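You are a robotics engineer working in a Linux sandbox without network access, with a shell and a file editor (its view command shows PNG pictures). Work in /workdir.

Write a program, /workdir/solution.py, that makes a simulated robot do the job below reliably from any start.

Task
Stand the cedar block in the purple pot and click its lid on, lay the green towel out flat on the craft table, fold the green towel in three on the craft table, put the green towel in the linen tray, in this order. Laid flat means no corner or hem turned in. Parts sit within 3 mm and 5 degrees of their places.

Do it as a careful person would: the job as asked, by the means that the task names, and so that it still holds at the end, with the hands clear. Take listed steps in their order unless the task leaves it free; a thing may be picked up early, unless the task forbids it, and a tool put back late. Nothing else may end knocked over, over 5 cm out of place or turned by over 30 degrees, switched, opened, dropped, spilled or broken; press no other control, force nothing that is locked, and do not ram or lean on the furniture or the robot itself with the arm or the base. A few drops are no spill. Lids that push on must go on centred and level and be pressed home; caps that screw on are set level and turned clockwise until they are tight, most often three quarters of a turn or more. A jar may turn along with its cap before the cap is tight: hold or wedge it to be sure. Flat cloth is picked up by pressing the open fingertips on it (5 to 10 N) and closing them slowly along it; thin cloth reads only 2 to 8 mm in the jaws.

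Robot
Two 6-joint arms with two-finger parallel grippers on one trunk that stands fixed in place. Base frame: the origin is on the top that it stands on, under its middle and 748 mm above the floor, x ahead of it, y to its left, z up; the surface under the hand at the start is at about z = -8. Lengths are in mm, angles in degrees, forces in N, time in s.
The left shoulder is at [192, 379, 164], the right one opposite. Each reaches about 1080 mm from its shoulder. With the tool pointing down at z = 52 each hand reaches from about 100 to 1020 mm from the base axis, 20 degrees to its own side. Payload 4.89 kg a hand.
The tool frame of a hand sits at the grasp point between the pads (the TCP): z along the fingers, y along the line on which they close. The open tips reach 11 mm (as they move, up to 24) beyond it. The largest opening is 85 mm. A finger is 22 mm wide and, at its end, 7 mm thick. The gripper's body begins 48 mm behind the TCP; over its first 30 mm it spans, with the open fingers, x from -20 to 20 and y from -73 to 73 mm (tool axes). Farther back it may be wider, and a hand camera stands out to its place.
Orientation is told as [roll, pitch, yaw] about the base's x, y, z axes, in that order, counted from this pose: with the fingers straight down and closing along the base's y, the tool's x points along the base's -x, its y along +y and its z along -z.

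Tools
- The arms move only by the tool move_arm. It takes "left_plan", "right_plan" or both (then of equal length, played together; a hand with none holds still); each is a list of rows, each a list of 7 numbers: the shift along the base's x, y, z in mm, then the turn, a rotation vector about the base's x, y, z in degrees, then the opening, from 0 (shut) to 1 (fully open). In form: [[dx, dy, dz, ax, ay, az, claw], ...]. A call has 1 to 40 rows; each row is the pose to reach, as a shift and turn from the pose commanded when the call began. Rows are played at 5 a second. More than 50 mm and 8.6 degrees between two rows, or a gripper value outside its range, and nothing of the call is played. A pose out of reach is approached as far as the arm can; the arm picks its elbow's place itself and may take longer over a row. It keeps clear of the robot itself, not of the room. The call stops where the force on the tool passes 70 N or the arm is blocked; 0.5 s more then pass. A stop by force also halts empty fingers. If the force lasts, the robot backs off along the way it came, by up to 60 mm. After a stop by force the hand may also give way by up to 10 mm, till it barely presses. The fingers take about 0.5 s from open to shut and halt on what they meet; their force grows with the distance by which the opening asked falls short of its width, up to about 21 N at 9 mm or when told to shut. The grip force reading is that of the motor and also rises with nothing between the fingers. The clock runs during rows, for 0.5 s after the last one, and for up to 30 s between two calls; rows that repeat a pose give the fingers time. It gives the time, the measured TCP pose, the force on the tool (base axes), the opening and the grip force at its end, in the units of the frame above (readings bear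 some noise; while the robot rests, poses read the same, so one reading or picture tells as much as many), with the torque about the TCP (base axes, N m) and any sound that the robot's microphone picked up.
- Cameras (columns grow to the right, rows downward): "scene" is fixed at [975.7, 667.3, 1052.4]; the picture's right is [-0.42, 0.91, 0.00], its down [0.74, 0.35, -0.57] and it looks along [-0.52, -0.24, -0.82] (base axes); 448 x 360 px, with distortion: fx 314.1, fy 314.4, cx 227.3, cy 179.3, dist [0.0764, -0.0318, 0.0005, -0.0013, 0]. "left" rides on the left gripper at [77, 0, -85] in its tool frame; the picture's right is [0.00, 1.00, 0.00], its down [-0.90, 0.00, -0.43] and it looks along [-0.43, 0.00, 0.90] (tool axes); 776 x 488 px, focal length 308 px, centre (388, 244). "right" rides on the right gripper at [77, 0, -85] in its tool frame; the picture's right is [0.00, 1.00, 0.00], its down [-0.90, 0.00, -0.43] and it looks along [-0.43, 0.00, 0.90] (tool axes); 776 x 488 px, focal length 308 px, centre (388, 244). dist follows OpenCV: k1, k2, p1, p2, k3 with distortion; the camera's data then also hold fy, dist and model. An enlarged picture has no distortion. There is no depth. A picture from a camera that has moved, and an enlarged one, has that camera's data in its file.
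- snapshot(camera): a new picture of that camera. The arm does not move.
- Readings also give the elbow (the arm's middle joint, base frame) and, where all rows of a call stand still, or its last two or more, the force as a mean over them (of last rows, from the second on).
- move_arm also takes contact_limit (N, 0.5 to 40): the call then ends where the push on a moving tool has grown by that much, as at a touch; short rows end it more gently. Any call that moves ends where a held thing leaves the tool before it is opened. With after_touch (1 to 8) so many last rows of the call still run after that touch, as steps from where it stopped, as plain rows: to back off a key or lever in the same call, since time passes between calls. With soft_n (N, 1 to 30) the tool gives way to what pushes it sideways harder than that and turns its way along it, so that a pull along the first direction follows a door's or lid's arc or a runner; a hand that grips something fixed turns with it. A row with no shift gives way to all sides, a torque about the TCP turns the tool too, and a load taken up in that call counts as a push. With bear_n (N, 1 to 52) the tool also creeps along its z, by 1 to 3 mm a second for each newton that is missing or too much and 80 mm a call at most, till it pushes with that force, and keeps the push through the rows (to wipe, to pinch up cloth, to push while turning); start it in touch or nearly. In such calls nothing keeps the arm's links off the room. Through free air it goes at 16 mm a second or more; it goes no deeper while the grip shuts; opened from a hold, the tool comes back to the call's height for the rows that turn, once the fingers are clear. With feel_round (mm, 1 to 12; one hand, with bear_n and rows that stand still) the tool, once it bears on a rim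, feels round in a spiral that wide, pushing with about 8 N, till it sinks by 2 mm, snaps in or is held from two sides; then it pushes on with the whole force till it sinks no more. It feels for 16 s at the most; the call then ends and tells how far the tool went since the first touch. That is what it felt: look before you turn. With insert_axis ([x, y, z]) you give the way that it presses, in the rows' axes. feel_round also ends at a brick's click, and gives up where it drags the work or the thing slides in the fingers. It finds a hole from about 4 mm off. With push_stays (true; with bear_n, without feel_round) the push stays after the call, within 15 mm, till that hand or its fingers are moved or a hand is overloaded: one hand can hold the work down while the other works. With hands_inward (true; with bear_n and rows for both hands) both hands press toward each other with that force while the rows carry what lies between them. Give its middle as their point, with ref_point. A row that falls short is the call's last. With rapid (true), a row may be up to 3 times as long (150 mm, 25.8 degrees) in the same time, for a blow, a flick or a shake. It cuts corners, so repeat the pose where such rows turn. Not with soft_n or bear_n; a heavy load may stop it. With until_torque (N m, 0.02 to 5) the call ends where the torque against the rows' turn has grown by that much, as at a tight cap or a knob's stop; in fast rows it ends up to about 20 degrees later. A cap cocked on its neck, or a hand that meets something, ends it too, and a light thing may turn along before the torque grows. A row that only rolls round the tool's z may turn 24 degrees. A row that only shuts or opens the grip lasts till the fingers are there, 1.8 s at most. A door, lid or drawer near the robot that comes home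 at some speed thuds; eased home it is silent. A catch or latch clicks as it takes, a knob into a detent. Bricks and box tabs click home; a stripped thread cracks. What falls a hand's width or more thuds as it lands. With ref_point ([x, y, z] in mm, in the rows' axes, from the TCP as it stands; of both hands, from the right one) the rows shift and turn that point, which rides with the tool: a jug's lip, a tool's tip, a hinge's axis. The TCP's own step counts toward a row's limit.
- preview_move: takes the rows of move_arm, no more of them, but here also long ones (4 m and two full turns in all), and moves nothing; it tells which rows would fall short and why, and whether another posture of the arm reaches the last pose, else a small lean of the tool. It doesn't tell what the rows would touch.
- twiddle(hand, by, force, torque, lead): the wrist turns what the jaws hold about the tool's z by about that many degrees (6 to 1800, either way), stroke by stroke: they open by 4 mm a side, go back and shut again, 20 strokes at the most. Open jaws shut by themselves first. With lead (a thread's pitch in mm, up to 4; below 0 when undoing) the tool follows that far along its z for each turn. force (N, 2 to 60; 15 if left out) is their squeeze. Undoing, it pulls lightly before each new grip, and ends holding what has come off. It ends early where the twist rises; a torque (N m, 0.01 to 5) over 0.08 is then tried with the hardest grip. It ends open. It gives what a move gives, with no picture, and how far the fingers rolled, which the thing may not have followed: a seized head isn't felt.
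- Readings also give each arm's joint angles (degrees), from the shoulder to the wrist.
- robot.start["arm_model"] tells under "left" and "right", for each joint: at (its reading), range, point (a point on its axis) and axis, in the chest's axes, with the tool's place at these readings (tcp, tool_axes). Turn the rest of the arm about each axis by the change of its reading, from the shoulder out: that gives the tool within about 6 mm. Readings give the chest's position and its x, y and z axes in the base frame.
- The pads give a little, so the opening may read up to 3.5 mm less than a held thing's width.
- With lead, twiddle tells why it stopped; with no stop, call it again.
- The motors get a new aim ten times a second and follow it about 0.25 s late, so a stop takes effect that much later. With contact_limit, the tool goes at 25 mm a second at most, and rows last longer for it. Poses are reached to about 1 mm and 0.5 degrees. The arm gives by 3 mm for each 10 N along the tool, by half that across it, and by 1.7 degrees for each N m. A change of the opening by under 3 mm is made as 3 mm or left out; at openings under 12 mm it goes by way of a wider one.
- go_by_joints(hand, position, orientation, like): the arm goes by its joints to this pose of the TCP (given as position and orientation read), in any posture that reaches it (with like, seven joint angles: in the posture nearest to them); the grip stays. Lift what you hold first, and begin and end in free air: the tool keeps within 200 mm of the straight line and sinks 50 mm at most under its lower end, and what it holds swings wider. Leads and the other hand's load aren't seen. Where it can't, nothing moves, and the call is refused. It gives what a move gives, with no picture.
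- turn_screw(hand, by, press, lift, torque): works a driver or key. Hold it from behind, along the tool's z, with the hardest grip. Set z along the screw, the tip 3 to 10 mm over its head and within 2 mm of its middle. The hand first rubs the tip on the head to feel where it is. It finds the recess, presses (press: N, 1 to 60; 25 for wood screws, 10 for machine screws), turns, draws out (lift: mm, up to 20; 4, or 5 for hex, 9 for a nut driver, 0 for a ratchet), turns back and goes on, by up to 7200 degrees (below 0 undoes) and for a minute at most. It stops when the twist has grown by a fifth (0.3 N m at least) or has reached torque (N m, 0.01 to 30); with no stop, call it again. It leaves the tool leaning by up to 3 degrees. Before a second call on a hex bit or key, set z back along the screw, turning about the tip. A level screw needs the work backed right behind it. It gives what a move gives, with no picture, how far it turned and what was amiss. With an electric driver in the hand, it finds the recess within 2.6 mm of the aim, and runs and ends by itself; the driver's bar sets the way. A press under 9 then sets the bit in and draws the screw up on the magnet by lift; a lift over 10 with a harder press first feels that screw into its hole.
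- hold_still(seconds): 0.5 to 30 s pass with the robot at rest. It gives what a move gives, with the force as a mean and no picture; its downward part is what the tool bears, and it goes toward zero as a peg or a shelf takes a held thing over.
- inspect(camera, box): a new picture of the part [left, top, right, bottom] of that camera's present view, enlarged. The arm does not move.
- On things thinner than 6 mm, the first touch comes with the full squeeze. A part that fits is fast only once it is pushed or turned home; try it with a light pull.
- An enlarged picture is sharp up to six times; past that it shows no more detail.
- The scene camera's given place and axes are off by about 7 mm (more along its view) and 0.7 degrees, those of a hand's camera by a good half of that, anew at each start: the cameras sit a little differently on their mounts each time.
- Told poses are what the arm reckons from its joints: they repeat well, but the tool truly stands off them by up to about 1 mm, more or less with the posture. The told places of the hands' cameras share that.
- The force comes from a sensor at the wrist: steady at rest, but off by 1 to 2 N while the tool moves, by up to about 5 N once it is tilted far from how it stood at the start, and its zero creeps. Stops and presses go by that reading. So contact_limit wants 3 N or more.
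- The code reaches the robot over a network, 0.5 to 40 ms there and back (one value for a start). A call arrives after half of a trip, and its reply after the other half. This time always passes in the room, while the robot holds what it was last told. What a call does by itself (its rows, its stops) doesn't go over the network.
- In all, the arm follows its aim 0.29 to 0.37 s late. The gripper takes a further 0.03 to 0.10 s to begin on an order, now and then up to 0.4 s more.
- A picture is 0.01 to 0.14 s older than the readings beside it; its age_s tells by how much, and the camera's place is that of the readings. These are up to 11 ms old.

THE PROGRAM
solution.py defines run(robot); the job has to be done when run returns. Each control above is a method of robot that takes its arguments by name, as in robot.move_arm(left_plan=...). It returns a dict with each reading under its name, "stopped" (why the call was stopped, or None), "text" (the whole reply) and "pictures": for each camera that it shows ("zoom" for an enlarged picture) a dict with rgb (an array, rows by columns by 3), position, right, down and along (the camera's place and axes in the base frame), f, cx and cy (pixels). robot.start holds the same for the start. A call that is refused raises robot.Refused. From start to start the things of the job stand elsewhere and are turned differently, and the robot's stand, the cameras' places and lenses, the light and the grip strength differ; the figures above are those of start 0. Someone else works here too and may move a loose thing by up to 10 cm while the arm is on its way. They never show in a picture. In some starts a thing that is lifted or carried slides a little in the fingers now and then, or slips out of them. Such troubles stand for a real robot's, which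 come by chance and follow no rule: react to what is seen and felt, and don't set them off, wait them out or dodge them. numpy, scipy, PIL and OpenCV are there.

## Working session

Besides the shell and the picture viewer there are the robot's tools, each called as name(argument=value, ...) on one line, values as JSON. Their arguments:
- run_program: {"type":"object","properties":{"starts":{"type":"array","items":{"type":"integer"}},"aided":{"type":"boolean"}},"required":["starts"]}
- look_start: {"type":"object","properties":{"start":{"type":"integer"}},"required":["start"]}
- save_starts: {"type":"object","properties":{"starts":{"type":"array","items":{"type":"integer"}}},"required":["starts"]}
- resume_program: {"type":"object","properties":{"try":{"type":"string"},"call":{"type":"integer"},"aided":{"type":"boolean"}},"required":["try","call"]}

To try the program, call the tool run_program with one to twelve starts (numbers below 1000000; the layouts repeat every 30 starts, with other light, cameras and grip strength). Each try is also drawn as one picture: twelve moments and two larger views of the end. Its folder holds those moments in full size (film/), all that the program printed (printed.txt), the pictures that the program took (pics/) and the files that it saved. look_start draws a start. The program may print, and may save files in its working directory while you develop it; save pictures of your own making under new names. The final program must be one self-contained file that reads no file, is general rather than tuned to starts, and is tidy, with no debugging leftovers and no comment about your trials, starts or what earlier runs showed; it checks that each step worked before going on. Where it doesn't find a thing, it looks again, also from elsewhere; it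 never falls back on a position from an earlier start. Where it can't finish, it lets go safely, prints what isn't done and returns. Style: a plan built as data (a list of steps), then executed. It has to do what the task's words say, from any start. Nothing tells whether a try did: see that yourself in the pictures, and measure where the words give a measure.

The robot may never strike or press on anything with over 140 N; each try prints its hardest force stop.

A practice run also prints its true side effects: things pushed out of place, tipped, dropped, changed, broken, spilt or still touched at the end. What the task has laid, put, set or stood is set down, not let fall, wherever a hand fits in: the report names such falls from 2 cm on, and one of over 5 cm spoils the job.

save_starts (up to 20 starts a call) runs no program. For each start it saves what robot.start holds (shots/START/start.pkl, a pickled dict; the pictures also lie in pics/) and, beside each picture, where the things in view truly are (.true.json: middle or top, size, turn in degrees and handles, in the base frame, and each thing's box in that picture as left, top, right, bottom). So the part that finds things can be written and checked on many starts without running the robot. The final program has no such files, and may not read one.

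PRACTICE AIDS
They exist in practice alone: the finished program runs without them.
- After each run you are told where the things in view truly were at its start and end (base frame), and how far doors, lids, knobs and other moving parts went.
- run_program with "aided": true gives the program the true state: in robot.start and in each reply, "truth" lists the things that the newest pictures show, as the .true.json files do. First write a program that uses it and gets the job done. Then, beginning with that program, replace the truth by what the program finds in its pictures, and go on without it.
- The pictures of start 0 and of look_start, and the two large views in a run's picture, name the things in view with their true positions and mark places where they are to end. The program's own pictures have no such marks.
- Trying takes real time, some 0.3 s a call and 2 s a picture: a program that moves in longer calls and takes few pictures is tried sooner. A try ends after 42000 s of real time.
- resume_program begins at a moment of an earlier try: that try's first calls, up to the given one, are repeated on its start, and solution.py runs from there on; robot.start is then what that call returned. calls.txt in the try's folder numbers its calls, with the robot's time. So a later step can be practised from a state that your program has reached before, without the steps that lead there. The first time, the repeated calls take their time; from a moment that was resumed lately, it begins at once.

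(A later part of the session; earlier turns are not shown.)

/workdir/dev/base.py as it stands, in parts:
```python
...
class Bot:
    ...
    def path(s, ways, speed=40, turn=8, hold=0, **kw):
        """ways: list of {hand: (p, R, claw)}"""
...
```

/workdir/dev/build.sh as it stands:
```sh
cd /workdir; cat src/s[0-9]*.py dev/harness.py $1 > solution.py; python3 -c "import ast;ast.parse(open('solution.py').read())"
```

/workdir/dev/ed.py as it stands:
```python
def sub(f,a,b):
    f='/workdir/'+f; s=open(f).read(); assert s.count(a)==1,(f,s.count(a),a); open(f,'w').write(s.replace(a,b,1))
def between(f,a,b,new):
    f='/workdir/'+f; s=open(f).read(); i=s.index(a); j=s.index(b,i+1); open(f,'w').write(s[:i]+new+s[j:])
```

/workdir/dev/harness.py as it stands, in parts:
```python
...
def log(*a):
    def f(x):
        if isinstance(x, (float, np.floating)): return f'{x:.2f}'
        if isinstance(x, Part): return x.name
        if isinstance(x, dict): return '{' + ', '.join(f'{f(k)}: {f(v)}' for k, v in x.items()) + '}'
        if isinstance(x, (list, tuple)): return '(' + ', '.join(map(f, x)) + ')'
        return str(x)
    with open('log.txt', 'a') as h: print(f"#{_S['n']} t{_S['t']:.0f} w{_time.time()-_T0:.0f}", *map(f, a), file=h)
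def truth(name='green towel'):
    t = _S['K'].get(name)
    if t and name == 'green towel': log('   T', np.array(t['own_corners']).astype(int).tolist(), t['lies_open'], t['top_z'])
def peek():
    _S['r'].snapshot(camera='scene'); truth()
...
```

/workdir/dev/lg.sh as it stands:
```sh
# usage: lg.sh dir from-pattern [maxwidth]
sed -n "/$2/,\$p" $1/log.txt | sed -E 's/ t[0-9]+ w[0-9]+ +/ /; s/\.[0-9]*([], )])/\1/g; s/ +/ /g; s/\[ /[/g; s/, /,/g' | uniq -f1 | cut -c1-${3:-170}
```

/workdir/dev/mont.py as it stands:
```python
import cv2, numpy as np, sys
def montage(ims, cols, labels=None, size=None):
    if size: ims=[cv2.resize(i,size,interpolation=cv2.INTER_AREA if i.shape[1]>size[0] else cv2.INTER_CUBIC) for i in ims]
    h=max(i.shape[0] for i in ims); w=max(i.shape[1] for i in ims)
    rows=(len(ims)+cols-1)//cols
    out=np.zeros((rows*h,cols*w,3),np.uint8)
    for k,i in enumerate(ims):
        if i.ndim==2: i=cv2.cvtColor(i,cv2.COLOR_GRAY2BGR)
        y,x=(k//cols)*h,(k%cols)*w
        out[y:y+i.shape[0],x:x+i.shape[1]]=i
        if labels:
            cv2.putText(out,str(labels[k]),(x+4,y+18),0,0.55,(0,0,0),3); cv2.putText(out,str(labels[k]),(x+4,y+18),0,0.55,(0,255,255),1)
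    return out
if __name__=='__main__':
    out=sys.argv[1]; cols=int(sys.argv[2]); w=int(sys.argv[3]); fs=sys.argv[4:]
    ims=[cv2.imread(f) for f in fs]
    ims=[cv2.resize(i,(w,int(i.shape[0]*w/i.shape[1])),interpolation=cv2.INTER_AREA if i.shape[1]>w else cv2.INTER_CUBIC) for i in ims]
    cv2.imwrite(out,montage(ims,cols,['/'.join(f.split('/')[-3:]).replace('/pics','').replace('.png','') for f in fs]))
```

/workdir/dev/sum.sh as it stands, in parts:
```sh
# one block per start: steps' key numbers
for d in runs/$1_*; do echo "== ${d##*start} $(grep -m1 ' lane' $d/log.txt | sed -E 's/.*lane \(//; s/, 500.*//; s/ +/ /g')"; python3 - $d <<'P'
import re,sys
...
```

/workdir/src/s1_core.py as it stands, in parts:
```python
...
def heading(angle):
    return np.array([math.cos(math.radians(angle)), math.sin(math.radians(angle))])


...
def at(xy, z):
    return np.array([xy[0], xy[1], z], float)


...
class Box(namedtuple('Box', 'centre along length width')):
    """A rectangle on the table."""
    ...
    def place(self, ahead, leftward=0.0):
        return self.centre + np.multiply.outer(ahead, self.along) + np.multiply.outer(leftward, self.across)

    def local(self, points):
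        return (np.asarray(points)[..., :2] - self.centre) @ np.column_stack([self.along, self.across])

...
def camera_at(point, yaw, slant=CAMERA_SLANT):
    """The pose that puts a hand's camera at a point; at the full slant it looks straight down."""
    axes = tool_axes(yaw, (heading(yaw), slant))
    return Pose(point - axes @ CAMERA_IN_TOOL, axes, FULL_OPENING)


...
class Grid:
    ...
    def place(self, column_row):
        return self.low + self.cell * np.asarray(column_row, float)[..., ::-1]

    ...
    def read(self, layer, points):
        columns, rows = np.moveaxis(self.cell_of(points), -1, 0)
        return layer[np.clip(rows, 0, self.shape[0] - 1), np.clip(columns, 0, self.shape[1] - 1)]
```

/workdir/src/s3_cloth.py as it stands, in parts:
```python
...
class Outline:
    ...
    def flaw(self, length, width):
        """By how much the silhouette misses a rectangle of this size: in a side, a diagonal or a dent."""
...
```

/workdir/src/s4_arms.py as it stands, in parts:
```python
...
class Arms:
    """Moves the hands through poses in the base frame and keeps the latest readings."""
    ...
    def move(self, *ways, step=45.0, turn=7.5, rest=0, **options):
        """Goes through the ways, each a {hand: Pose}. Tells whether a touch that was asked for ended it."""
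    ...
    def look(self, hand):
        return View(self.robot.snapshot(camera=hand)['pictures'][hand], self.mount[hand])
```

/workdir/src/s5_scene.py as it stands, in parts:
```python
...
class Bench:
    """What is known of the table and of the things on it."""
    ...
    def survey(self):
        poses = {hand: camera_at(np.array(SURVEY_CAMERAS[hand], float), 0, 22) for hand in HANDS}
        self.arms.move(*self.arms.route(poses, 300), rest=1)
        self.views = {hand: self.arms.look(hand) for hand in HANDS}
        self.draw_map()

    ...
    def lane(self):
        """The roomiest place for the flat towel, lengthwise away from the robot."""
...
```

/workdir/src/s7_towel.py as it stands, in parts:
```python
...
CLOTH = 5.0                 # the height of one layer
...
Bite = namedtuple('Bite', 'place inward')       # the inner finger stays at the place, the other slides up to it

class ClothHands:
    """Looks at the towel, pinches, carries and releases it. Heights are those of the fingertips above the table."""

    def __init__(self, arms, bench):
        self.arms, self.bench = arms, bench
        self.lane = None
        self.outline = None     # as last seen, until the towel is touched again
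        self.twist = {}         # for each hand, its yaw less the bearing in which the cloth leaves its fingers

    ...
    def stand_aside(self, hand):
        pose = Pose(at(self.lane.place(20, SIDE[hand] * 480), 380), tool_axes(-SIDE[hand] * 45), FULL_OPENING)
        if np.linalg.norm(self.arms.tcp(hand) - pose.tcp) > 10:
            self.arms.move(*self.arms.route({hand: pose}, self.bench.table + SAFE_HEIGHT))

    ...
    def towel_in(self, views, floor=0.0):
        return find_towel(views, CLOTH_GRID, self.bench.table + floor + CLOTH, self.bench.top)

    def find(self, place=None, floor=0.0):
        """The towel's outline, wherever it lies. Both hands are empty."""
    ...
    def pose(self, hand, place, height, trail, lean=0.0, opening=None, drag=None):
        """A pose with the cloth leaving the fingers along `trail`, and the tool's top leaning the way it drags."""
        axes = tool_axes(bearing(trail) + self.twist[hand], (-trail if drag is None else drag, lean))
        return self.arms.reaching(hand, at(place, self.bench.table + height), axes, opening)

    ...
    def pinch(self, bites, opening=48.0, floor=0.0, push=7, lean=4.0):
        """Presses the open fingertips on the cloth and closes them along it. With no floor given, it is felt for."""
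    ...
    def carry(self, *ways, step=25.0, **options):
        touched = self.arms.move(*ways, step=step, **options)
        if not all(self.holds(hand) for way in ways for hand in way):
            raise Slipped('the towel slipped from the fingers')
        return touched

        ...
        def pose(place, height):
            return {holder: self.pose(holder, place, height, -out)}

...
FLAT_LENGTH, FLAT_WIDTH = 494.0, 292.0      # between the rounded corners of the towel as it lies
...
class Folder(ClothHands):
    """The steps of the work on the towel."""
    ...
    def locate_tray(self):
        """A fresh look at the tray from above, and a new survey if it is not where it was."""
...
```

```bash
cd /workdir && python3 - <<'E'
import cv2
im=cv2.imread('view/a.png'); print(im.shape)
h,w=374,254
t=[im[r*h:(r+1)*h,c*w:(c+1)*w] for r in range(8) for c in range(7)][:55]
import sys; sys.path.insert(0,'dev'); from mont import montage
cv2.imwrite('view/a.png',montage(t,11,None,(170,250)))
E
sh dev/lg.sh runs/020_start130 'STEP stand' 150 | head -48
```

```text
(2992, 1778, 3)
#27 STEP stand the cedar block in the pot
#30 block off [3 96 4 ]
#49 axes cedar block -85 16
#54 grip cedar block [290 509 30] 29 40.50
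#55 moved cedar block [290 510 15] [290 510 49] 0
#56 moved cedar block [290 510 49] [292 356 49] 0
#57 pot [287 412 26] [287 412 26]
#57 held cedar block [292 356 64] ([292 356],14,0)
#58 moved cedar block [292 356 49] [292 406 19] 0
#58 STOP stopped in row 5 (right hand): the held thing left the tool; the commanded pose is now the measured one
#58 TROUBLE stand the cedar block in the pot what was held slipped from the fingers
#59 T ((288,101,-3),(323,28,-3),(442,1,15),(495,283,7)) 0 73.00
#62 STEP stand the cedar block in the pot
#65 block off [4 -6 8 ]
#66 axes cedar block -85 0
#71 TROUBLE stand the cedar block in the pot the fingers met something beside the cedar block
#72 T ((288,101,-3),(323,28,-3),(442,1,15),(495,283,7)) 0 73.00
#75 END {cedar block: ([4 -7 6],0),vented lid: ([-27 -81 -1],0)}
#75 T ((288,101,-3),(323,28,-3),(442,1,15),(495,283,7)) 0 73.00
```

View /workdir/view/a.png

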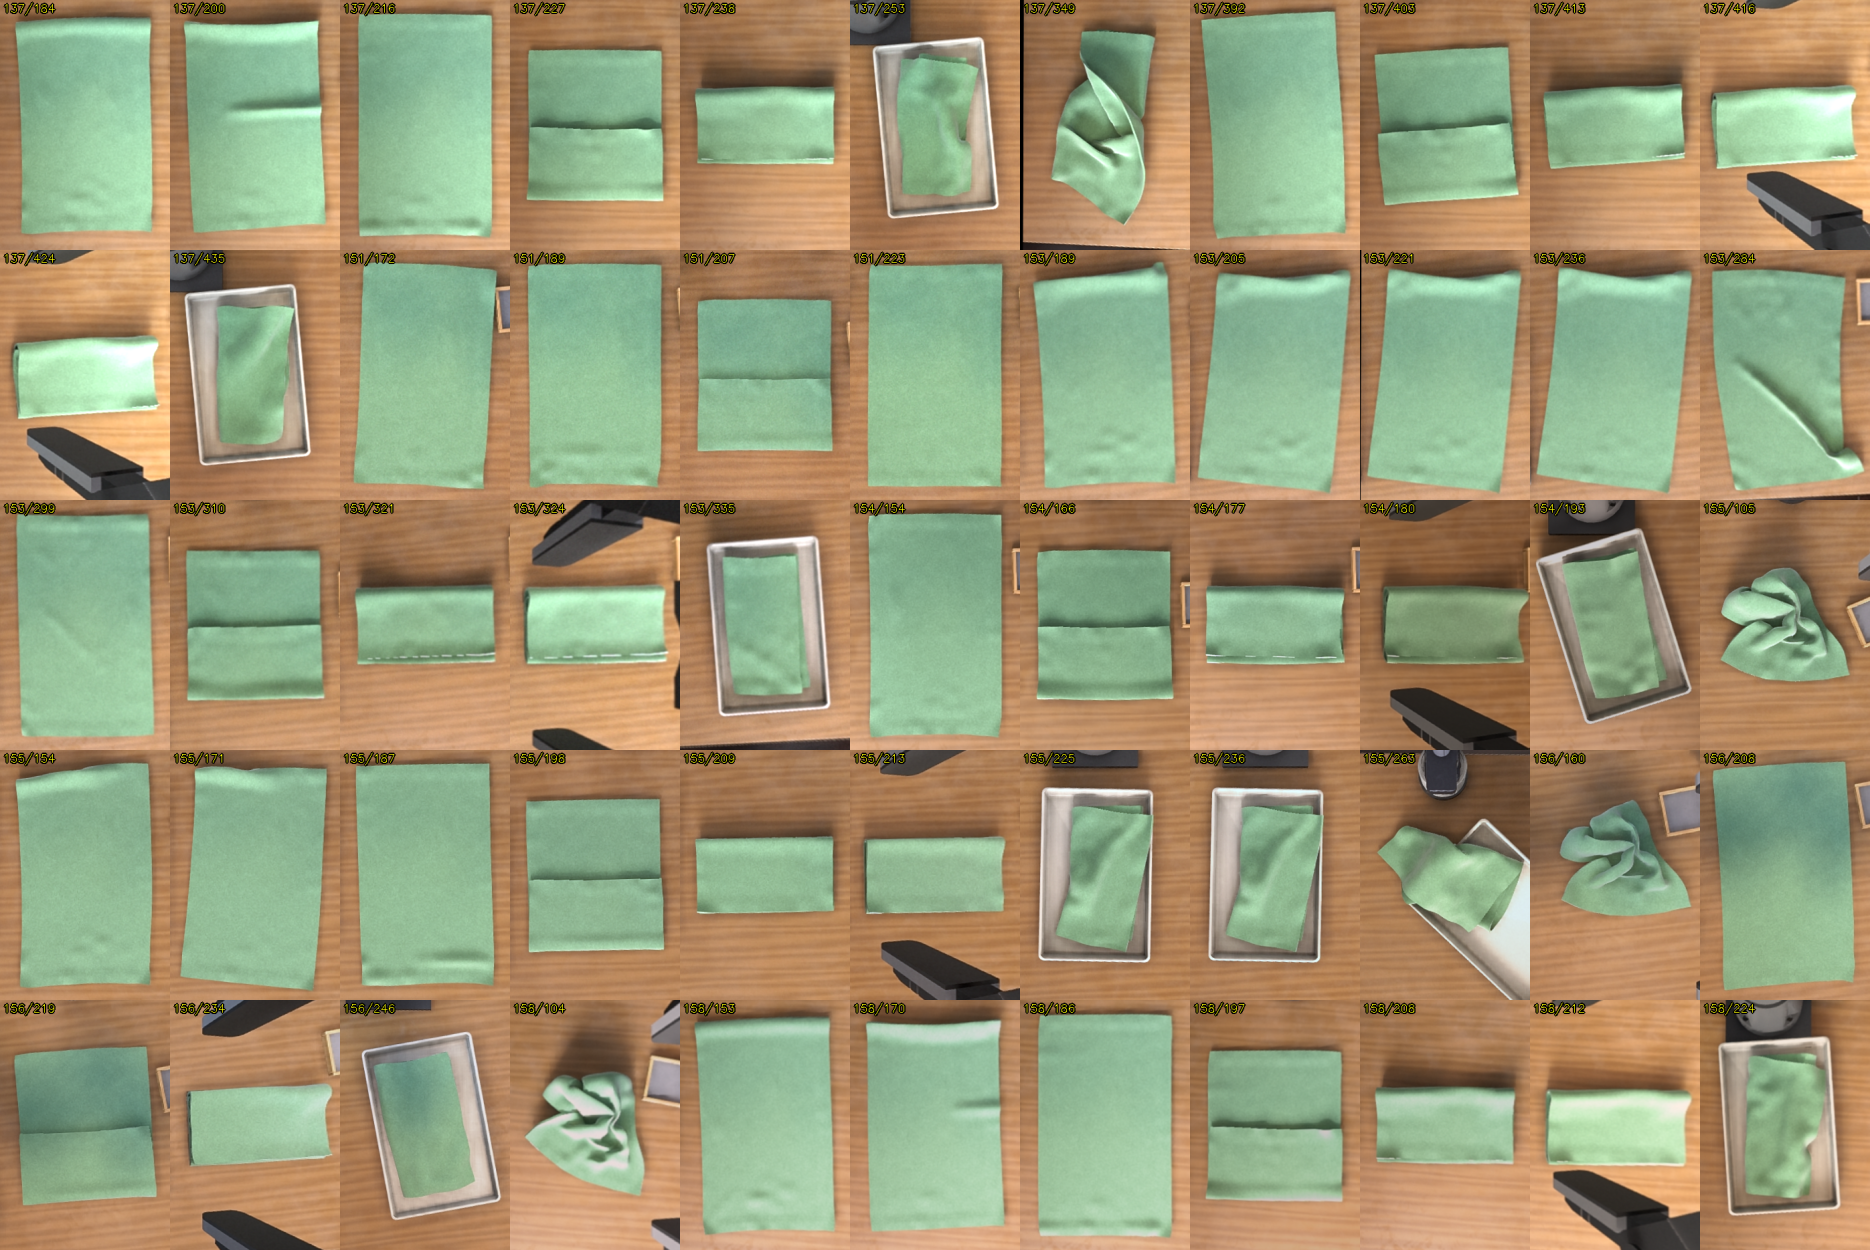

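```bash
cd /workdir && for s in 137 153 154 155 156 158 151; do echo == $s $(grep 'STEP put' runs/020_start$s/log.txt | cut -d' ' -f1-3); grep -m1 -A1 hanging runs/020_start$s/log.txt | sed -E 's/ t[0-9]+ w[0-9]+ +/ /; s/\.[0-9]*([], )])/\1/g; s/ +/ /g' | tr '\n' ' '; echo; done; grep outline runs/020_start153/log.txt | sed -n 2,4p | cut -c1-260; nproc
cat > dev/z.py <<'E'

def setup(robot, table):
    arms = Arms(robot); bench = Bench(arms); f = Folder(arms, bench)
    bench.table = table
    bench.survey(); f.lane = bench.lane()
    return arms, bench, f
def run(robot):
    global peek
    arms, bench, f = setup(robot, -6.0)
    hand, box, tray = 'right', f.find().box, f.locate_tray()
    arms.move({'left': camera_at(at(tray.place(60, 400), 230), -100, -38)})
    def peek():
        robot.inspect(camera='left', box=[188, 90, 588, 400]); truth()
    way = box.along * np.sign(box.along[1])
    bite = Bite(box.centre - way * (box.length / 2 - 42), way)
    def on_table(ahead, height, lean=10):
        return {hand: f.pose(hand, bite.place + ahead * bite.inward, height, bite.inward, lean)}
    def in_tray(ahead, height, lean, opening=None):
        return {hand: f.pose(hand, tray.place(ahead), height, -tray.along, lean, opening)}
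    f.twist[hand] = -90
    f.pinch({hand: bite}, 62, CLOTH, push=9, lean=10); arms.look('left')
    f.carry(on_table(18, 80), step=20); arms.look('left')
    f.stand_aside('left')
    f.carry(on_table(208, 290), on_table(208, 330), step=20)
    f.carry(in_tray(20, 330, 30), in_tray(-140, 320, 45), step=20, turn=5, rest=2)
    arms.move({'left': camera_at(at(tray.place(60, 400), 230), -100, -38)})
    peek()
    for w in (in_tray(-130, 265, 45), in_tray(-67, 200, 45), in_tray(-3, 135, 45), in_tray(60, 70, 45), in_tray(120, 22, 25)):
        f.carry(w, step=15); peek()
    arms.move(in_tray(128, 22, 20, 42), in_tray(130, 100, 20), step=25); peek()
    f.find(tray.centre, 3 * CLOTH).flaw(FLAT_WIDTH, 165)
E
python3 - <<'E'
s=open('/workdir/dev/z.py').read()
s=s.replace("""    arms.move({'left': camera_at(at(tray.place(60, 400), 230), -100, -38)})
    def peek""","    def peek")
open('/workdir/dev/z.py','w').write(s)
E
sh dev/build.sh dev/z.py
```

```text
== 137 #203 t367 w971 #366 t780 w2281
#147 hanging [161 219 476] [160 -39 486 ] #148 T ((171, 256, 10), (177, -32, 1), (161, -40, 494), (160, 225, 500)) 0 500.00 
== 153 #278 t589 w1624
#150 hanging [152 120 476] [ 152 -140 487] #151 T ((137, 145, 13), (133, -135, 3), (152, -143, 498), (150, 127, 501)) 0 501.00 
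== 154 #147 t280 w669
#119 hanging [161 126 472] [ 161 -126 482] #120 T ((161, 158, 22), (128, -125, 7), (164, -125, 489), (165, 127, 499)) 0 499.00 
== 155 #174 t357 w896
#118 hanging [169 50 472 ] [ 168 -211 482] #119 T ((160, 77, 3), (200, -207, -2), (169, -212, 491), (169, 54, 493)) 0 493.00 
== 156 #199 t301 w675
#171 hanging [153 130 477] [ 170 -127 488] #172 T ((180, 174, 35), (177, -112, 15), (171, -128, 496), (156, 131, 502)) 0 502.00 
== 158 #174 t349 w925
#118 hanging [153 89 474] [ 153 -169 485] #119 T ((196, 101, 11), (143, -184, 13), (153, -170, 494), (153, 93, 497)) 0 497.00 
== 151
#132 hanging [161 4 480] [ 161 -244 490] #133 T ((171, 79, 49), (133, -205, 7), (161, -245, 499), (150, 22, 496)) 0 499.00 
#158 t280 w611 outline 1 ([408.5 -10.9], [1.  0.1], 495.01, 301.25) (([ 201.3 -172.1], 98.62), ([ 658.  -145.4], 93.35), ([646.6 143.4], 90.80), ([155.7 116.2], 90.82))
#172 t317 w768 outline 1 ([399.5 -28.8], [ 1.  -0.1], 500.59, 301.19) (([ 172.6 -153.1], 102.33), ([ 628.  -199.4], 95.73), ([662.7  90.9], 92.48), ([166.1 135.6], 85.94))
#186 t356 w898 outline 1 ([395.3 -31.2], [ 1.  -0.1], 499.68, 301.27) (([ 159.5 -154.5], 95.25), ([ 620.5 -204.3], 96.61), ([657.6  88.9], 93.77), ([163.2 133. ], 87.61))
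2
```

resume_program(try="020_start137", call=203, aided=true)

```text
start 137: the program ran to its end; ended at 427 s after 36 calls; force stops 0; side effects: none; picture: runs/021_start137/film.png
truly, at the start (base frame, mm): moth guard pot middle [277.0, 421.0, 13.0], turned -100.0 degrees; cedar block middle [291.0, 500.0, 15.0], turned -100.0 degrees; vented lid middle [249.0, 338.0, 12.0], turned 37.0 degrees; green towel middle [353.0, 148.0, 18.0], its own corners [[281.0, 125.0, -3.0], [306.0, 47.0, -3.0], [335.0, 64.0, 28.0], [515.0, 271.0, 14.0]], 28% lying open; craft table top [337.0, 100.0, -6.0], turned -93.0 degrees; linen top [346.0, -267.0, 0.0], turned -85.0 degrees; linen tray middle [346.0, -267.0, 12.0], turned -85.0 degrees; beige project tray middle [551.0, 89.0, -133.0], turned -93.0 degrees
truly, at the end (base frame, mm): moth guard pot middle [278.0, 422.0, 13.0], turned -100.0 degrees; vented lid middle [278.0, 422.0, 31.0], turned 37.0 degrees; green towel middle [341.0, -269.0, 16.0], its own corners [[243.0, -169.0, 3.0], [492.0, -198.0, 13.0], [475.0, -330.0, 11.0], [200.0, -295.0, 8.0]], 30% lying open; craft table top [337.0, 100.0, -6.0], turned -93.0 degrees; linen top [346.0, -267.0, 0.0], turned -85.0 degrees; linen tray middle [346.0, -267.0, 12.0], turned -85.0 degrees; small yellow t-shirt middle [647.0, 524.0, 26.0], its own corners (two of the hem, then the upper outer ends) [[568.0, 524.0, -4.0], [640.0, 528.0, -4.0], [691.0, 423.0, -5.0], [596.0, 604.0, -5.0]], the middle of its top edge [729.0, 497.0, -1.0], 21% lying open; little grey board middle [277.0, 421.0, 0.0], turned -100.0 degrees
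truly, parts that move: bead organiser red lid turns from 0 (shut) to 110 (open) degrees: -0 at the start, -0 to -0 on the way, -0 at the end; bead organiser orange lid turns from 0 (shut) to 110 (open) degrees: -0 at the start, -0 to -0 on the way, -0 at the end; bead organiser yellow lid turns from 0 (shut) to 110 (open) degrees: -0 at the start, -0 to -0 on the way, -0 at the end; bead organiser green lid turns from 0 (shut) to 110 (open) degrees: -0 at the start, -0 to -0 on the way, -0 at the end
```

```bash
cd /workdir; d=$(ls -d runs/* | tail -1); echo $d; sh dev/lg.sh $d pinch; ls $d/pics | grep png | tr '\n' ' '; python3 dev/mont.py view/a.png 4 440 $(ls $d/pics/*zoom*.png) $(ls $d/pics/*right.png | tail -1)
```

```text
runs/021_start137
#0 pinch {right: (9,[433 -26 4])}
#0 outline 1 ([343 -272],[1 -0],305,177) (([197 -345],96),([481 -343],100),([495 -201],101),([249 -174 ],123))
#0 flaw [-23 -10 -19 -6 -35 -4] 22 0.88
240_right.png 242_left.png 243_right.png 248_right.png 251_right.png 255_left.png 257_left.png 262_zoom.png 264_zoom.png 266_zoom.png 268_zoom.png 270_zoom.png 272_zoom.png 274_zoom.png 278_right.png 
```

View /workdir/view/a.png

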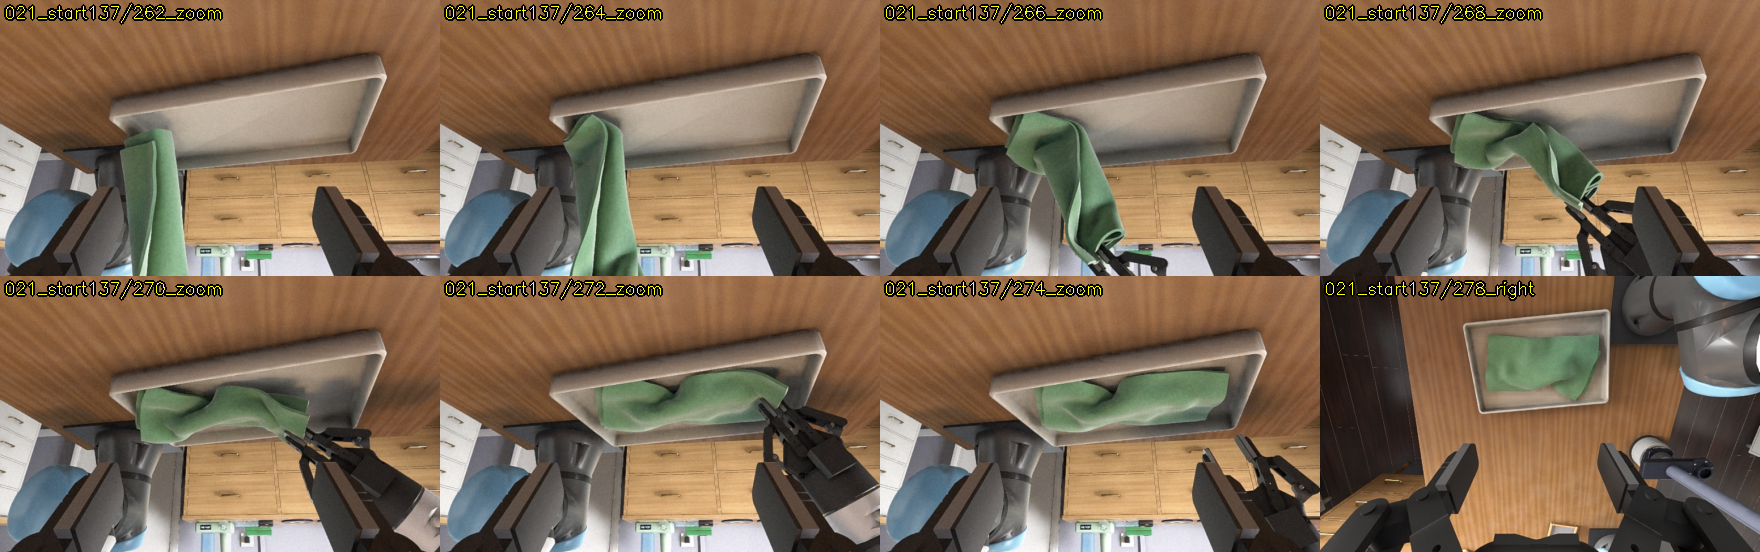

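```bash
cd /workdir && python3 - <<'E'
exec(open('dev/ed.py').read())
sub('src/s7_towel.py','''class ClothHands:''','''def trailing_curve(count=9):
    """Shares of a hanging cloth's length, forward and up from its lower end, that lay it down under a light pull."""
    return [((1 - up ** 1.3) ** (1 / 1.3), up) for up in np.cos(np.linspace(0, math.pi / 2, count)).clip(0)]


class ClothHands:''')
between('dev/z.py',"    f.carry(in_tray(20","    arms.move(in_tray(128","""    f.carry(in_tray(20, 330, 30), in_tray(-185, 325, 45), step=20, turn=5, rest=2)
    arms.move({'left': camera_at(at(tray.place(60, 400), 230), -100, -38)})
    peek()
    ways = [in_tray(-160 + 282 * a, 22 + 258 * u, 25 + 20 * min(1, 4 * u)) for a, u in trailing_curve()]
    for k in (0, 2, 4, 6, 8):
        f.carry(*ways[max(0, k - 1):k + 1], step=15); peek()
""")
E
sh dev/build.sh dev/z.py; for s in 153 156; do sh dev/lg.sh runs/020_start$s 'STEP stand' 130 | grep -v ' T ((' | sed '/STEP click/q'; done
```

```text
#29 STEP stand the cedar block in the pot
#32 block off [-29 84 4 ]
#33 axes cedar block -85 0
#38 grip cedar block [237 392 32] 29 23.70
#39 moved cedar block [237 392 18] [237 392 52] 0
#40 moved cedar block [237 392 52] [272 250 49] 0
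#41 pot [267 307 28] [266 307 28]
#41 held cedar block [271 250 66] ([272 253],14,0)
#41 putting back
#42 moved cedar block [272 250 49] [237 392 48] 0
#43 moved cedar block [237 392 48] [238 392 18] 1
#49 block off [-28 83 4 ]
#50 axes cedar block -85 0
#53 moved cedar block [238 392 18] [260 371 18] 0
#55 moved cedar block [260 371 18] [259 368 18] 0
#56 grip cedar block [237 392 32] 21 0.10
#56 TROUBLE stand the cedar block in the pot the cedar block was missed
#60 STEP stand the cedar block in the pot
#63 block off [-7 60 4 ]
#64 axes cedar block -85 0
#69 grip cedar block [259 368 32] 29 23.30
#70 moved cedar block [259 368 18] [260 368 52] 0
#71 moved cedar block [260 368 52] [272 251 52] 1
#72 pot [266 307 28] [266 307 28]
#72 held cedar block [271 251 66] ([271 252],14,0)
#73 moved cedar block [272 251 52] [266 306 51] 0
#74 moved cedar block [266 306 51] [267 306 22] 0
#74 lowered [0 -0 -0]
#79 block off [0 -0 8 ]
#79 STEP click the lid on
#27 STEP stand the cedar block in the pot
#30 block off [-43 82 4 ]
#51 axes cedar block -45 16
#56 grip cedar block [194 404 32] 29 36.00
#57 STOP stopped in row 5 (right hand): the held thing left the tool; the commanded pose is now the measured one
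#57 TROUBLE stand the cedar block in the pot what was held slipped from the fingers
#61 STEP stand the cedar block in the pot
#64 block off [-43 82 4 ]
#85 axes cedar block -45 16
#90 moved cedar block [194 405 18] [194 403 18] 0
#90 grip cedar block [194 403 32] 29 36.50
#91 moved cedar block [194 403 18] [194 404 51] 0
#92 moved cedar block [194 404 51] [278 282 52] 0
#93 pot [238 320 28] [238 321 28]
#93 held cedar block [278 281 66] ([277 281],14,0)
#94 moved cedar block [278 282 52] [238 320 51] 0
#95 moved cedar block [238 320 51] [238 322 22] 0
#95 lowered [-0 0 0]
#100 block off [0 0 8 ]
#100 STEP click the lid on
```

resume_program(try="020_start137", call=203, aided=true)

```text
start 137: the program ran to its end; ended at 429 s after 36 calls; force stops 0; side effects: none; picture: runs/022_start137/film.png
truly, at the start (base frame, mm): moth guard pot middle [277.0, 421.0, 13.0], turned -100.0 degrees; cedar block middle [291.0, 500.0, 15.0], turned -100.0 degrees; vented lid middle [249.0, 338.0, 12.0], turned 37.0 degrees; green towel middle [353.0, 148.0, 18.0], its own corners [[281.0, 125.0, -3.0], [306.0, 47.0, -3.0], [335.0, 64.0, 28.0], [515.0, 271.0, 14.0]], 28% lying open; craft table top [337.0, 100.0, -6.0], turned -93.0 degrees; linen top [346.0, -267.0, 0.0], turned -85.0 degrees; linen tray middle [346.0, -267.0, 12.0], turned -85.0 degrees; beige project tray middle [551.0, 89.0, -133.0], turned -93.0 degrees
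truly, at the end (base frame, mm): moth guard pot middle [278.0, 422.0, 13.0], turned -100.0 degrees; vented lid middle [278.0, 422.0, 31.0], turned 37.0 degrees; green towel middle [342.0, -280.0, 12.0], its own corners [[200.0, -203.0, 6.0], [492.0, -191.0, 12.0], [489.0, -328.0, 12.0], [219.0, -308.0, 8.0]], 35% lying open; craft table top [337.0, 100.0, -6.0], turned -93.0 degrees; linen top [346.0, -267.0, 0.0], turned -85.0 degrees; linen tray middle [346.0, -267.0, 12.0], turned -85.0 degrees; small yellow t-shirt middle [647.0, 524.0, 26.0], its own corners (two of the hem, then the upper outer ends) [[568.0, 524.0, -4.0], [640.0, 528.0, -4.0], [691.0, 423.0, -5.0], [596.0, 604.0, -5.0]], the middle of its top edge [729.0, 497.0, -1.0], 21% lying open; little grey board middle [277.0, 421.0, 0.0], turned -100.0 degrees
```

```bash
cd /workdir; d=$(ls -d runs/* | tail -1); echo $d; sh dev/lg.sh $d pinch; python3 dev/mont.py view/a.png 4 400 $(ls $d/pics/*zoom*.png) $(ls $d/pics/*right.png | tail -1)
```

```text
runs/022_start137
#0 pinch {right: (11,[432 -27 3])}
#0 outline 1 ([346 -279],[1 0],310,173) (([207 -370],102),([496 -342 ],97),([493 -192],101),([212 -204 ],118),([189 -246],143))
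#0 flaw [-15 -1 -4 -1 -15 1] 17 1.03
```

View /workdir/view/a.png

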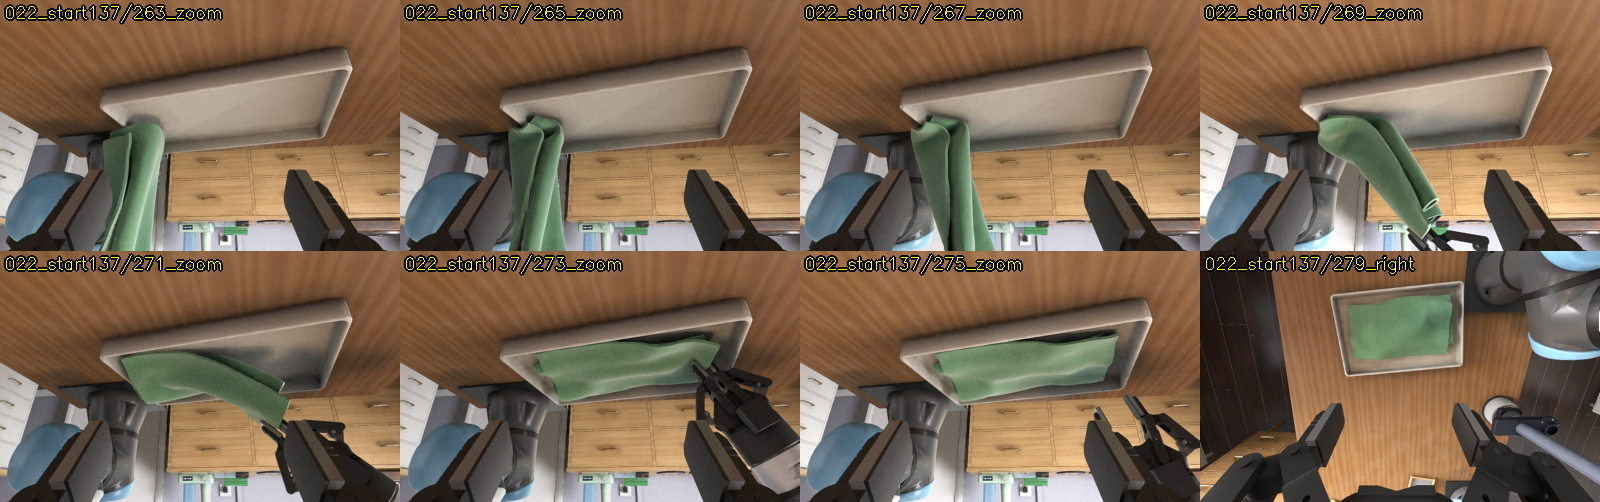

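```bash
cd /workdir && cat > dev/z.py <<'E'

MODE = 0
def run(robot):
    arms = Arms(robot); bench = Bench(arms); f = Folder(arms, bench)
    bench.table = -6.0; bench.top = Box(np.array([370., 100]), heading(-3), 740, 1100); f.lane = Box(np.array([426., 90]), heading(0), 500, 300)
    hand, tray = 'right', Box(np.array([346., -267]), heading(5), 366, 236)
    box = f.towel_in([arms.look(hand)], 5)[0].box
    way = box.along * np.sign(box.along[1])
    bite = Bite(box.centre - way * (box.length / 2 - 42), way)
    if MODE == 0: tray = tray._replace(along=-tray.along)
    def on_table(ahead, height, lean=10):
        return {hand: f.pose(hand, bite.place + ahead * bite.inward, height, bite.inward, lean)}
    def in_tray(ahead, height, lean, opening=None):
        return {hand: f.pose(hand, tray.place(ahead), height, -tray.along, lean, opening)}
    f.twist[hand] = -90
    f.pinch({hand: bite}, 62, CLOTH, push=9, lean=10)
    if MODE == 0:
        f.carry(on_table(18, 80, -15), on_table(130, 220, -30), on_table(230, 300, -30), on_table(200, 325, -30), in_tray(-60, 325, -30), in_tray(-185, 320, -30), step=25, turn=6, rest=2)
        f.carry(*[in_tray(-160 + 282 * a, 22 + 258 * u, -15 - 15 * min(1, 4 * u)) for a, u in trailing_curve()], step=15)
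        arms.move(in_tray(135, 22, -15, 36), in_tray(135, 100, -15), step=25)
    else:
        f.carry(on_table(18, 80, 5), on_table(130, 220, 0), on_table(230, 300, 0), on_table(200, 325, 0), in_tray(-60, 325, 5), in_tray(-185, 320, 12), step=25, turn=6, rest=2)
        f.carry(*[in_tray(-160 + 282 * a, 22 + 258 * u, 12 + 13 * a) for a, u in trailing_curve()], step=15)
        arms.move(in_tray(128, 22, 20, 42), in_tray(130, 100, 20), step=25)
    f.find(tray.centre, 3 * CLOTH).flaw(FLAT_WIDTH, 165)
E
sh dev/build.sh dev/z.py
```

```text
(no output)
```

resume_program(try="020_start137", call=203)

```text
start 137: the program ran to its end; ended at 403 s after 11 calls; force stops 0; side effects: none; picture: runs/023_start137/film.png
truly, at the start (base frame, mm): moth guard pot middle [277.0, 421.0, 13.0], turned -100.0 degrees; cedar block middle [291.0, 500.0, 15.0], turned -100.0 degrees; vented lid middle [249.0, 338.0, 12.0], turned 37.0 degrees; green towel middle [353.0, 148.0, 18.0], its own corners [[281.0, 125.0, -3.0], [306.0, 47.0, -3.0], [335.0, 64.0, 28.0], [515.0, 271.0, 14.0]], 28% lying open; craft table top [337.0, 100.0, -6.0], turned -93.0 degrees; linen top [346.0, -267.0, 0.0], turned -85.0 degrees; linen tray middle [346.0, -267.0, 12.0], turned -85.0 degrees; beige project tray middle [551.0, 89.0, -133.0], turned -93.0 degrees
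truly, at the end (base frame, mm): moth guard pot middle [278.0, 422.0, 13.0], turned -100.0 degrees; vented lid middle [278.0, 422.0, 31.0], turned 37.0 degrees; green towel middle [348.0, -289.0, 10.0], its own corners [[479.0, -376.0, 45.0], [189.0, -347.0, 15.0], [211.0, -206.0, 11.0], [497.0, -231.0, 6.0]], 35% lying open; craft table top [337.0, 100.0, -6.0], turned -93.0 degrees; linen top [346.0, -267.0, 0.0], turned -85.0 degrees; linen tray middle [346.0, -267.0, 12.0], turned -85.0 degrees; small yellow t-shirt middle [647.0, 524.0, 26.0], its own corners (two of the hem, then the upper outer ends) [[568.0, 524.0, -4.0], [640.0, 528.0, -4.0], [691.0, 423.0, -5.0], [596.0, 604.0, -5.0]], the middle of its top edge [729.0, 497.0, -1.0], 21% lying open; little grey board middle [277.0, 421.0, 0.0], turned -100.0 degrees
```

```bash
cd /workdir; sed -i 's/^MODE = 0/MODE = 1/' dev/z.py; sh dev/build.sh dev/z.py
```

```text
(no output)
```

resume_program(try="020_start137", call=203)

```text
start 137: the program ran to its end; ended at 399 s after 11 calls; force stops 0; side effects: none; picture: runs/024_start137/film.png
truly, at the start (base frame, mm): moth guard pot middle [277.0, 421.0, 13.0], turned -100.0 degrees; cedar block middle [291.0, 500.0, 15.0], turned -100.0 degrees; vented lid middle [249.0, 338.0, 12.0], turned 37.0 degrees; green towel middle [353.0, 148.0, 18.0], its own corners [[281.0, 125.0, -3.0], [306.0, 47.0, -3.0], [335.0, 64.0, 28.0], [515.0, 271.0, 14.0]], 28% lying open; craft table top [337.0, 100.0, -6.0], turned -93.0 degrees; linen top [346.0, -267.0, 0.0], turned -85.0 degrees; linen tray middle [346.0, -267.0, 12.0], turned -85.0 degrees; beige project tray middle [551.0, 89.0, -133.0], turned -93.0 degrees
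truly, at the end (base frame, mm): moth guard pot middle [278.0, 422.0, 13.0], turned -100.0 degrees; vented lid middle [278.0, 422.0, 31.0], turned 37.0 degrees; green towel middle [338.0, -269.0, 12.0], its own corners [[204.0, -219.0, 3.0], [490.0, -190.0, 18.0], [480.0, -324.0, 10.0], [196.0, -337.0, 3.0]], 32% lying open; craft table top [337.0, 100.0, -6.0], turned -93.0 degrees; linen top [346.0, -267.0, 0.0], turned -85.0 degrees; linen tray middle [346.0, -267.0, 12.0], turned -85.0 degrees; small yellow t-shirt middle [647.0, 524.0, 26.0], its own corners (two of the hem, then the upper outer ends) [[568.0, 524.0, -4.0], [640.0, 528.0, -4.0], [691.0, 423.0, -5.0], [596.0, 604.0, -5.0]], the middle of its top edge [729.0, 497.0, -1.0], 21% lying open; little grey board middle [277.0, 421.0, 0.0], turned -100.0 degrees
```

```bash
cd /workdir; for d in runs/023* runs/024*; do sh dev/lg.sh $d pinch; done; python3 dev/mont.py view/a.png 2 700 $(ls runs/023*/pics/*right.png | tail -1) $(ls runs/024*/pics/*right.png | tail -1)
```

```text
#0 pinch {right: (8,[433 -26 5])}
#0 outline 1 ([351 -290 ],[1 -0],313,171) (([192 -349],109),([491 -383],109),([497 -217],100),([213 -194],95))
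#0 flaw [1 -8 -5 7 -0 -2 ] 11 1.04
#0 pinch {right: (8,[433 -25 3])}
#0 outline 1 ([346 -274],[1 0],310,164) (([209 -368],79),([484 -341],103),([494 -191],98),([201 -207],117))
#0 flaw [-15 -3 1 -14 -21 -0] 13 0.95
```

View /workdir/view/a.png

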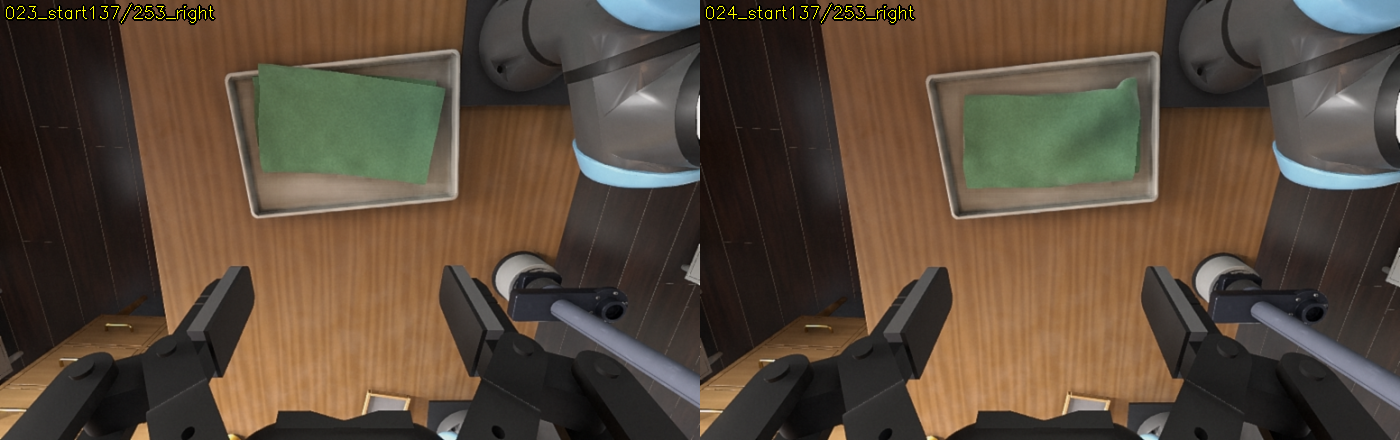

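```bash
cd /workdir && python3 - <<'E'
exec(open('dev/ed.py').read())
sub('dev/z.py','MODE = 1','MODE = 0')
sub('dev/z.py',"in_tray(-185, 320, -30), step=25, turn=6, rest=2)\n","""in_tray(-185, 320, -30), step=25, turn=6, rest=2)
        for k in range(6):
            robot.snapshot(camera='right'); c = np.array(_S['K']['green towel']['own_corners']); log(np.c_[tray.local(c), c[:, 2]].astype(int).tolist()); robot.hold_still(seconds=0.5)
""")
E
sh dev/build.sh dev/z.py
```

```text
(no output)
```

resume_program(try="020_start137", call=203, aided=true)

```text
start 137: the program crashed; ended at 388 s after 7 calls; force stops 0; side effects: wj towel is still touched; picture: runs/025_start137/film.png
truly, at the start (base frame, mm): moth guard pot middle [277.0, 421.0, 13.0], turned -100.0 degrees; cedar block middle [291.0, 500.0, 15.0], turned -100.0 degrees; vented lid middle [249.0, 338.0, 12.0], turned 37.0 degrees; green towel middle [353.0, 148.0, 18.0], its own corners [[281.0, 125.0, -3.0], [306.0, 47.0, -3.0], [335.0, 64.0, 28.0], [515.0, 271.0, 14.0]], 28% lying open; craft table top [337.0, 100.0, -6.0], turned -93.0 degrees; linen top [346.0, -267.0, 0.0], turned -85.0 degrees; linen tray middle [346.0, -267.0, 12.0], turned -85.0 degrees; beige project tray middle [551.0, 89.0, -133.0], turned -93.0 degrees
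truly, at the end (base frame, mm): moth guard pot middle [278.0, 422.0, 13.0], turned -100.0 degrees; vented lid middle [278.0, 422.0, 31.0], turned 37.0 degrees; green towel middle [519.0, -263.0, 175.0], its own corners [[558.0, -346.0, 49.0], [583.0, -254.0, 303.0], [540.0, -187.0, 304.0], [489.0, -234.0, 19.0]], 8% lying open; craft table top [337.0, 100.0, -6.0], turned -93.0 degrees; linen top [346.0, -267.0, 0.0], turned -85.0 degrees; linen tray middle [346.0, -267.0, 12.0], turned -85.0 degrees; small yellow t-shirt middle [647.0, 524.0, 26.0], its own corners (two of the hem, then the upper outer ends) [[568.0, 524.0, -4.0], [640.0, 528.0, -4.0], [691.0, 423.0, -5.0], [596.0, 604.0, -5.0]], the middle of its top edge [729.0, 497.0, -1.0], 21% lying open; little grey board middle [277.0, 421.0, 0.0], turned -100.0 degrees
Traceback (most recent call last):
  File "solution.py", line 1596, in run
    robot.snapshot(camera='right'); c = np.array(_S['K']['green towel']['own_corners']); log(np.c_[tray.local(c), c[:, 2]].astype(int).tolist()); robot.hold_still(seconds=0.5)
                                                 ~~~~~~~^^^^^^^^^^^^^^^
KeyError: 'green towel'
```

```bash
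cd /workdir && d=$(ls -d runs/* | tail -1); cat $d/log.txt | cut -c1-170; python3 dev/mont.py view/a.png 2 700 $(ls $d/pics/*right.png | tail -2)
```

```text
#0 t0 w36 pinch {right: (9.60, [433.7 -26.    4.4])}
```

View /workdir/view/a.png

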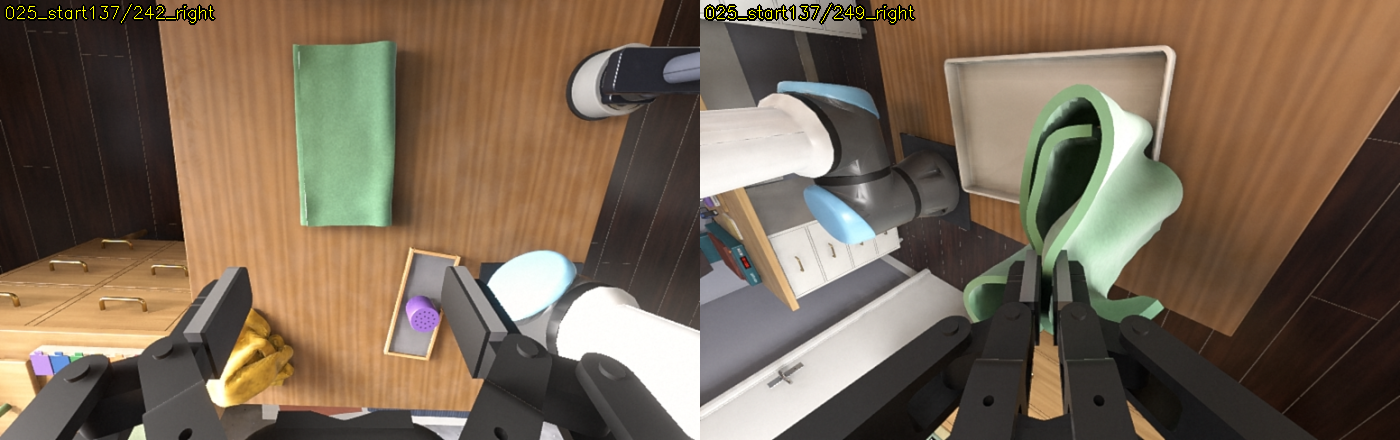

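```bash
cd /workdir && sed -i 's/^    arms = Arms(robot); bench/    robot = _Spy(robot); arms = Arms(robot); bench/' dev/z.py && sed -i "s/robot.snapshot(camera='right'); c =/robot.snapshot(camera='scene'); c =/" dev/z.py && sh dev/build.sh dev/z.py
```

```text
(no output)
```

resume_program(try="020_start137", call=203, aided=true)

```text
start 137: the program ran to its end; ended at 410 s after 23 calls; force stops 0; side effects: none; picture: runs/026_start137/film.png
truly, at the start (base frame, mm): moth guard pot middle [277.0, 421.0, 13.0], turned -100.0 degrees; cedar block middle [291.0, 500.0, 15.0], turned -100.0 degrees; vented lid middle [249.0, 338.0, 12.0], turned 37.0 degrees; green towel middle [353.0, 148.0, 18.0], its own corners [[281.0, 125.0, -3.0], [306.0, 47.0, -3.0], [335.0, 64.0, 28.0], [515.0, 271.0, 14.0]], 28% lying open; craft table top [337.0, 100.0, -6.0], turned -93.0 degrees; linen top [346.0, -267.0, 0.0], turned -85.0 degrees; linen tray middle [346.0, -267.0, 12.0], turned -85.0 degrees; beige project tray middle [551.0, 89.0, -133.0], turned -93.0 degrees
truly, at the end (base frame, mm): moth guard pot middle [278.0, 422.0, 13.0], turned -100.0 degrees; vented lid middle [278.0, 422.0, 31.0], turned 37.0 degrees; green towel middle [346.0, -290.0, 11.0], its own corners [[491.0, -356.0, 24.0], [253.0, -269.0, 22.0], [209.0, -205.0, 15.0], [501.0, -255.0, 6.0]], 32% lying open; craft table top [337.0, 100.0, -6.0], turned -93.0 degrees; linen top [346.0, -267.0, 0.0], turned -85.0 degrees; linen tray middle [346.0, -267.0, 12.0], turned -85.0 degrees; small yellow t-shirt middle [647.0, 524.0, 26.0], its own corners (two of the hem, then the upper outer ends) [[568.0, 524.0, -4.0], [640.0, 528.0, -4.0], [691.0, 423.0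, -5.0], [596.0, 604.0, -5.0]], the middle of its top edge [729.0, 497.0, -1.0], 21% lying open; little grey board middle [277.0, 421.0, 0.0], turned -100.0 degrees
```

```bash
cd /workdir && d=$(ls -d runs/* | tail -1); cat $d/log.txt | cut -c1-170
```

```text
#4 t376 w32 pinch {right: (8.00, [433.8 -25.8   4.1])}
#7 t388 w98 ((-244, 29, 49), (-237, -4, 316), (-187, -70, 306), (-153, -7, 23))
#9 t389 w103 ((-247, 38, 50), (-238, -4, 316), (-185, -71, 307), (-152, -6, 22))
#11 t390 w108 ((-250, 40, 50), (-237, -4, 316), (-184, -71, 307), (-152, -5, 22))
#13 t391 w112 ((-252, 40, 50), (-237, -4, 316), (-183, -71, 307), (-150, -4, 22))
#15 t392 w117 ((-251, 38, 50), (-237, -4, 316), (-183, -71, 307), (-150, -4, 22))
#17 t393 w123 ((-249, 36, 50), (-237, -4, 316), (-184, -71, 307), (-151, -5, 22))
#23 t410 w185    T ((491, -356, 24), (253, -269, 22), (209, -205, 15), (501, -255, 6)) 0.32 52.00
#23 t410 w185 outline 1 ([ 352.6 -292.3], [ 1.  -0.1], 305.91, 161.69) (([ 196.2 -352. ], 100.05), ([ 498.7 -357.3], 123.63), ([ 503.2 -238. ], 95.48), ([ 212.9 -198.2], 
#23 t410 w185 flaw [-44.3 -10.2   1.    9.   -9.   -7.9] 19.00 0.96
```

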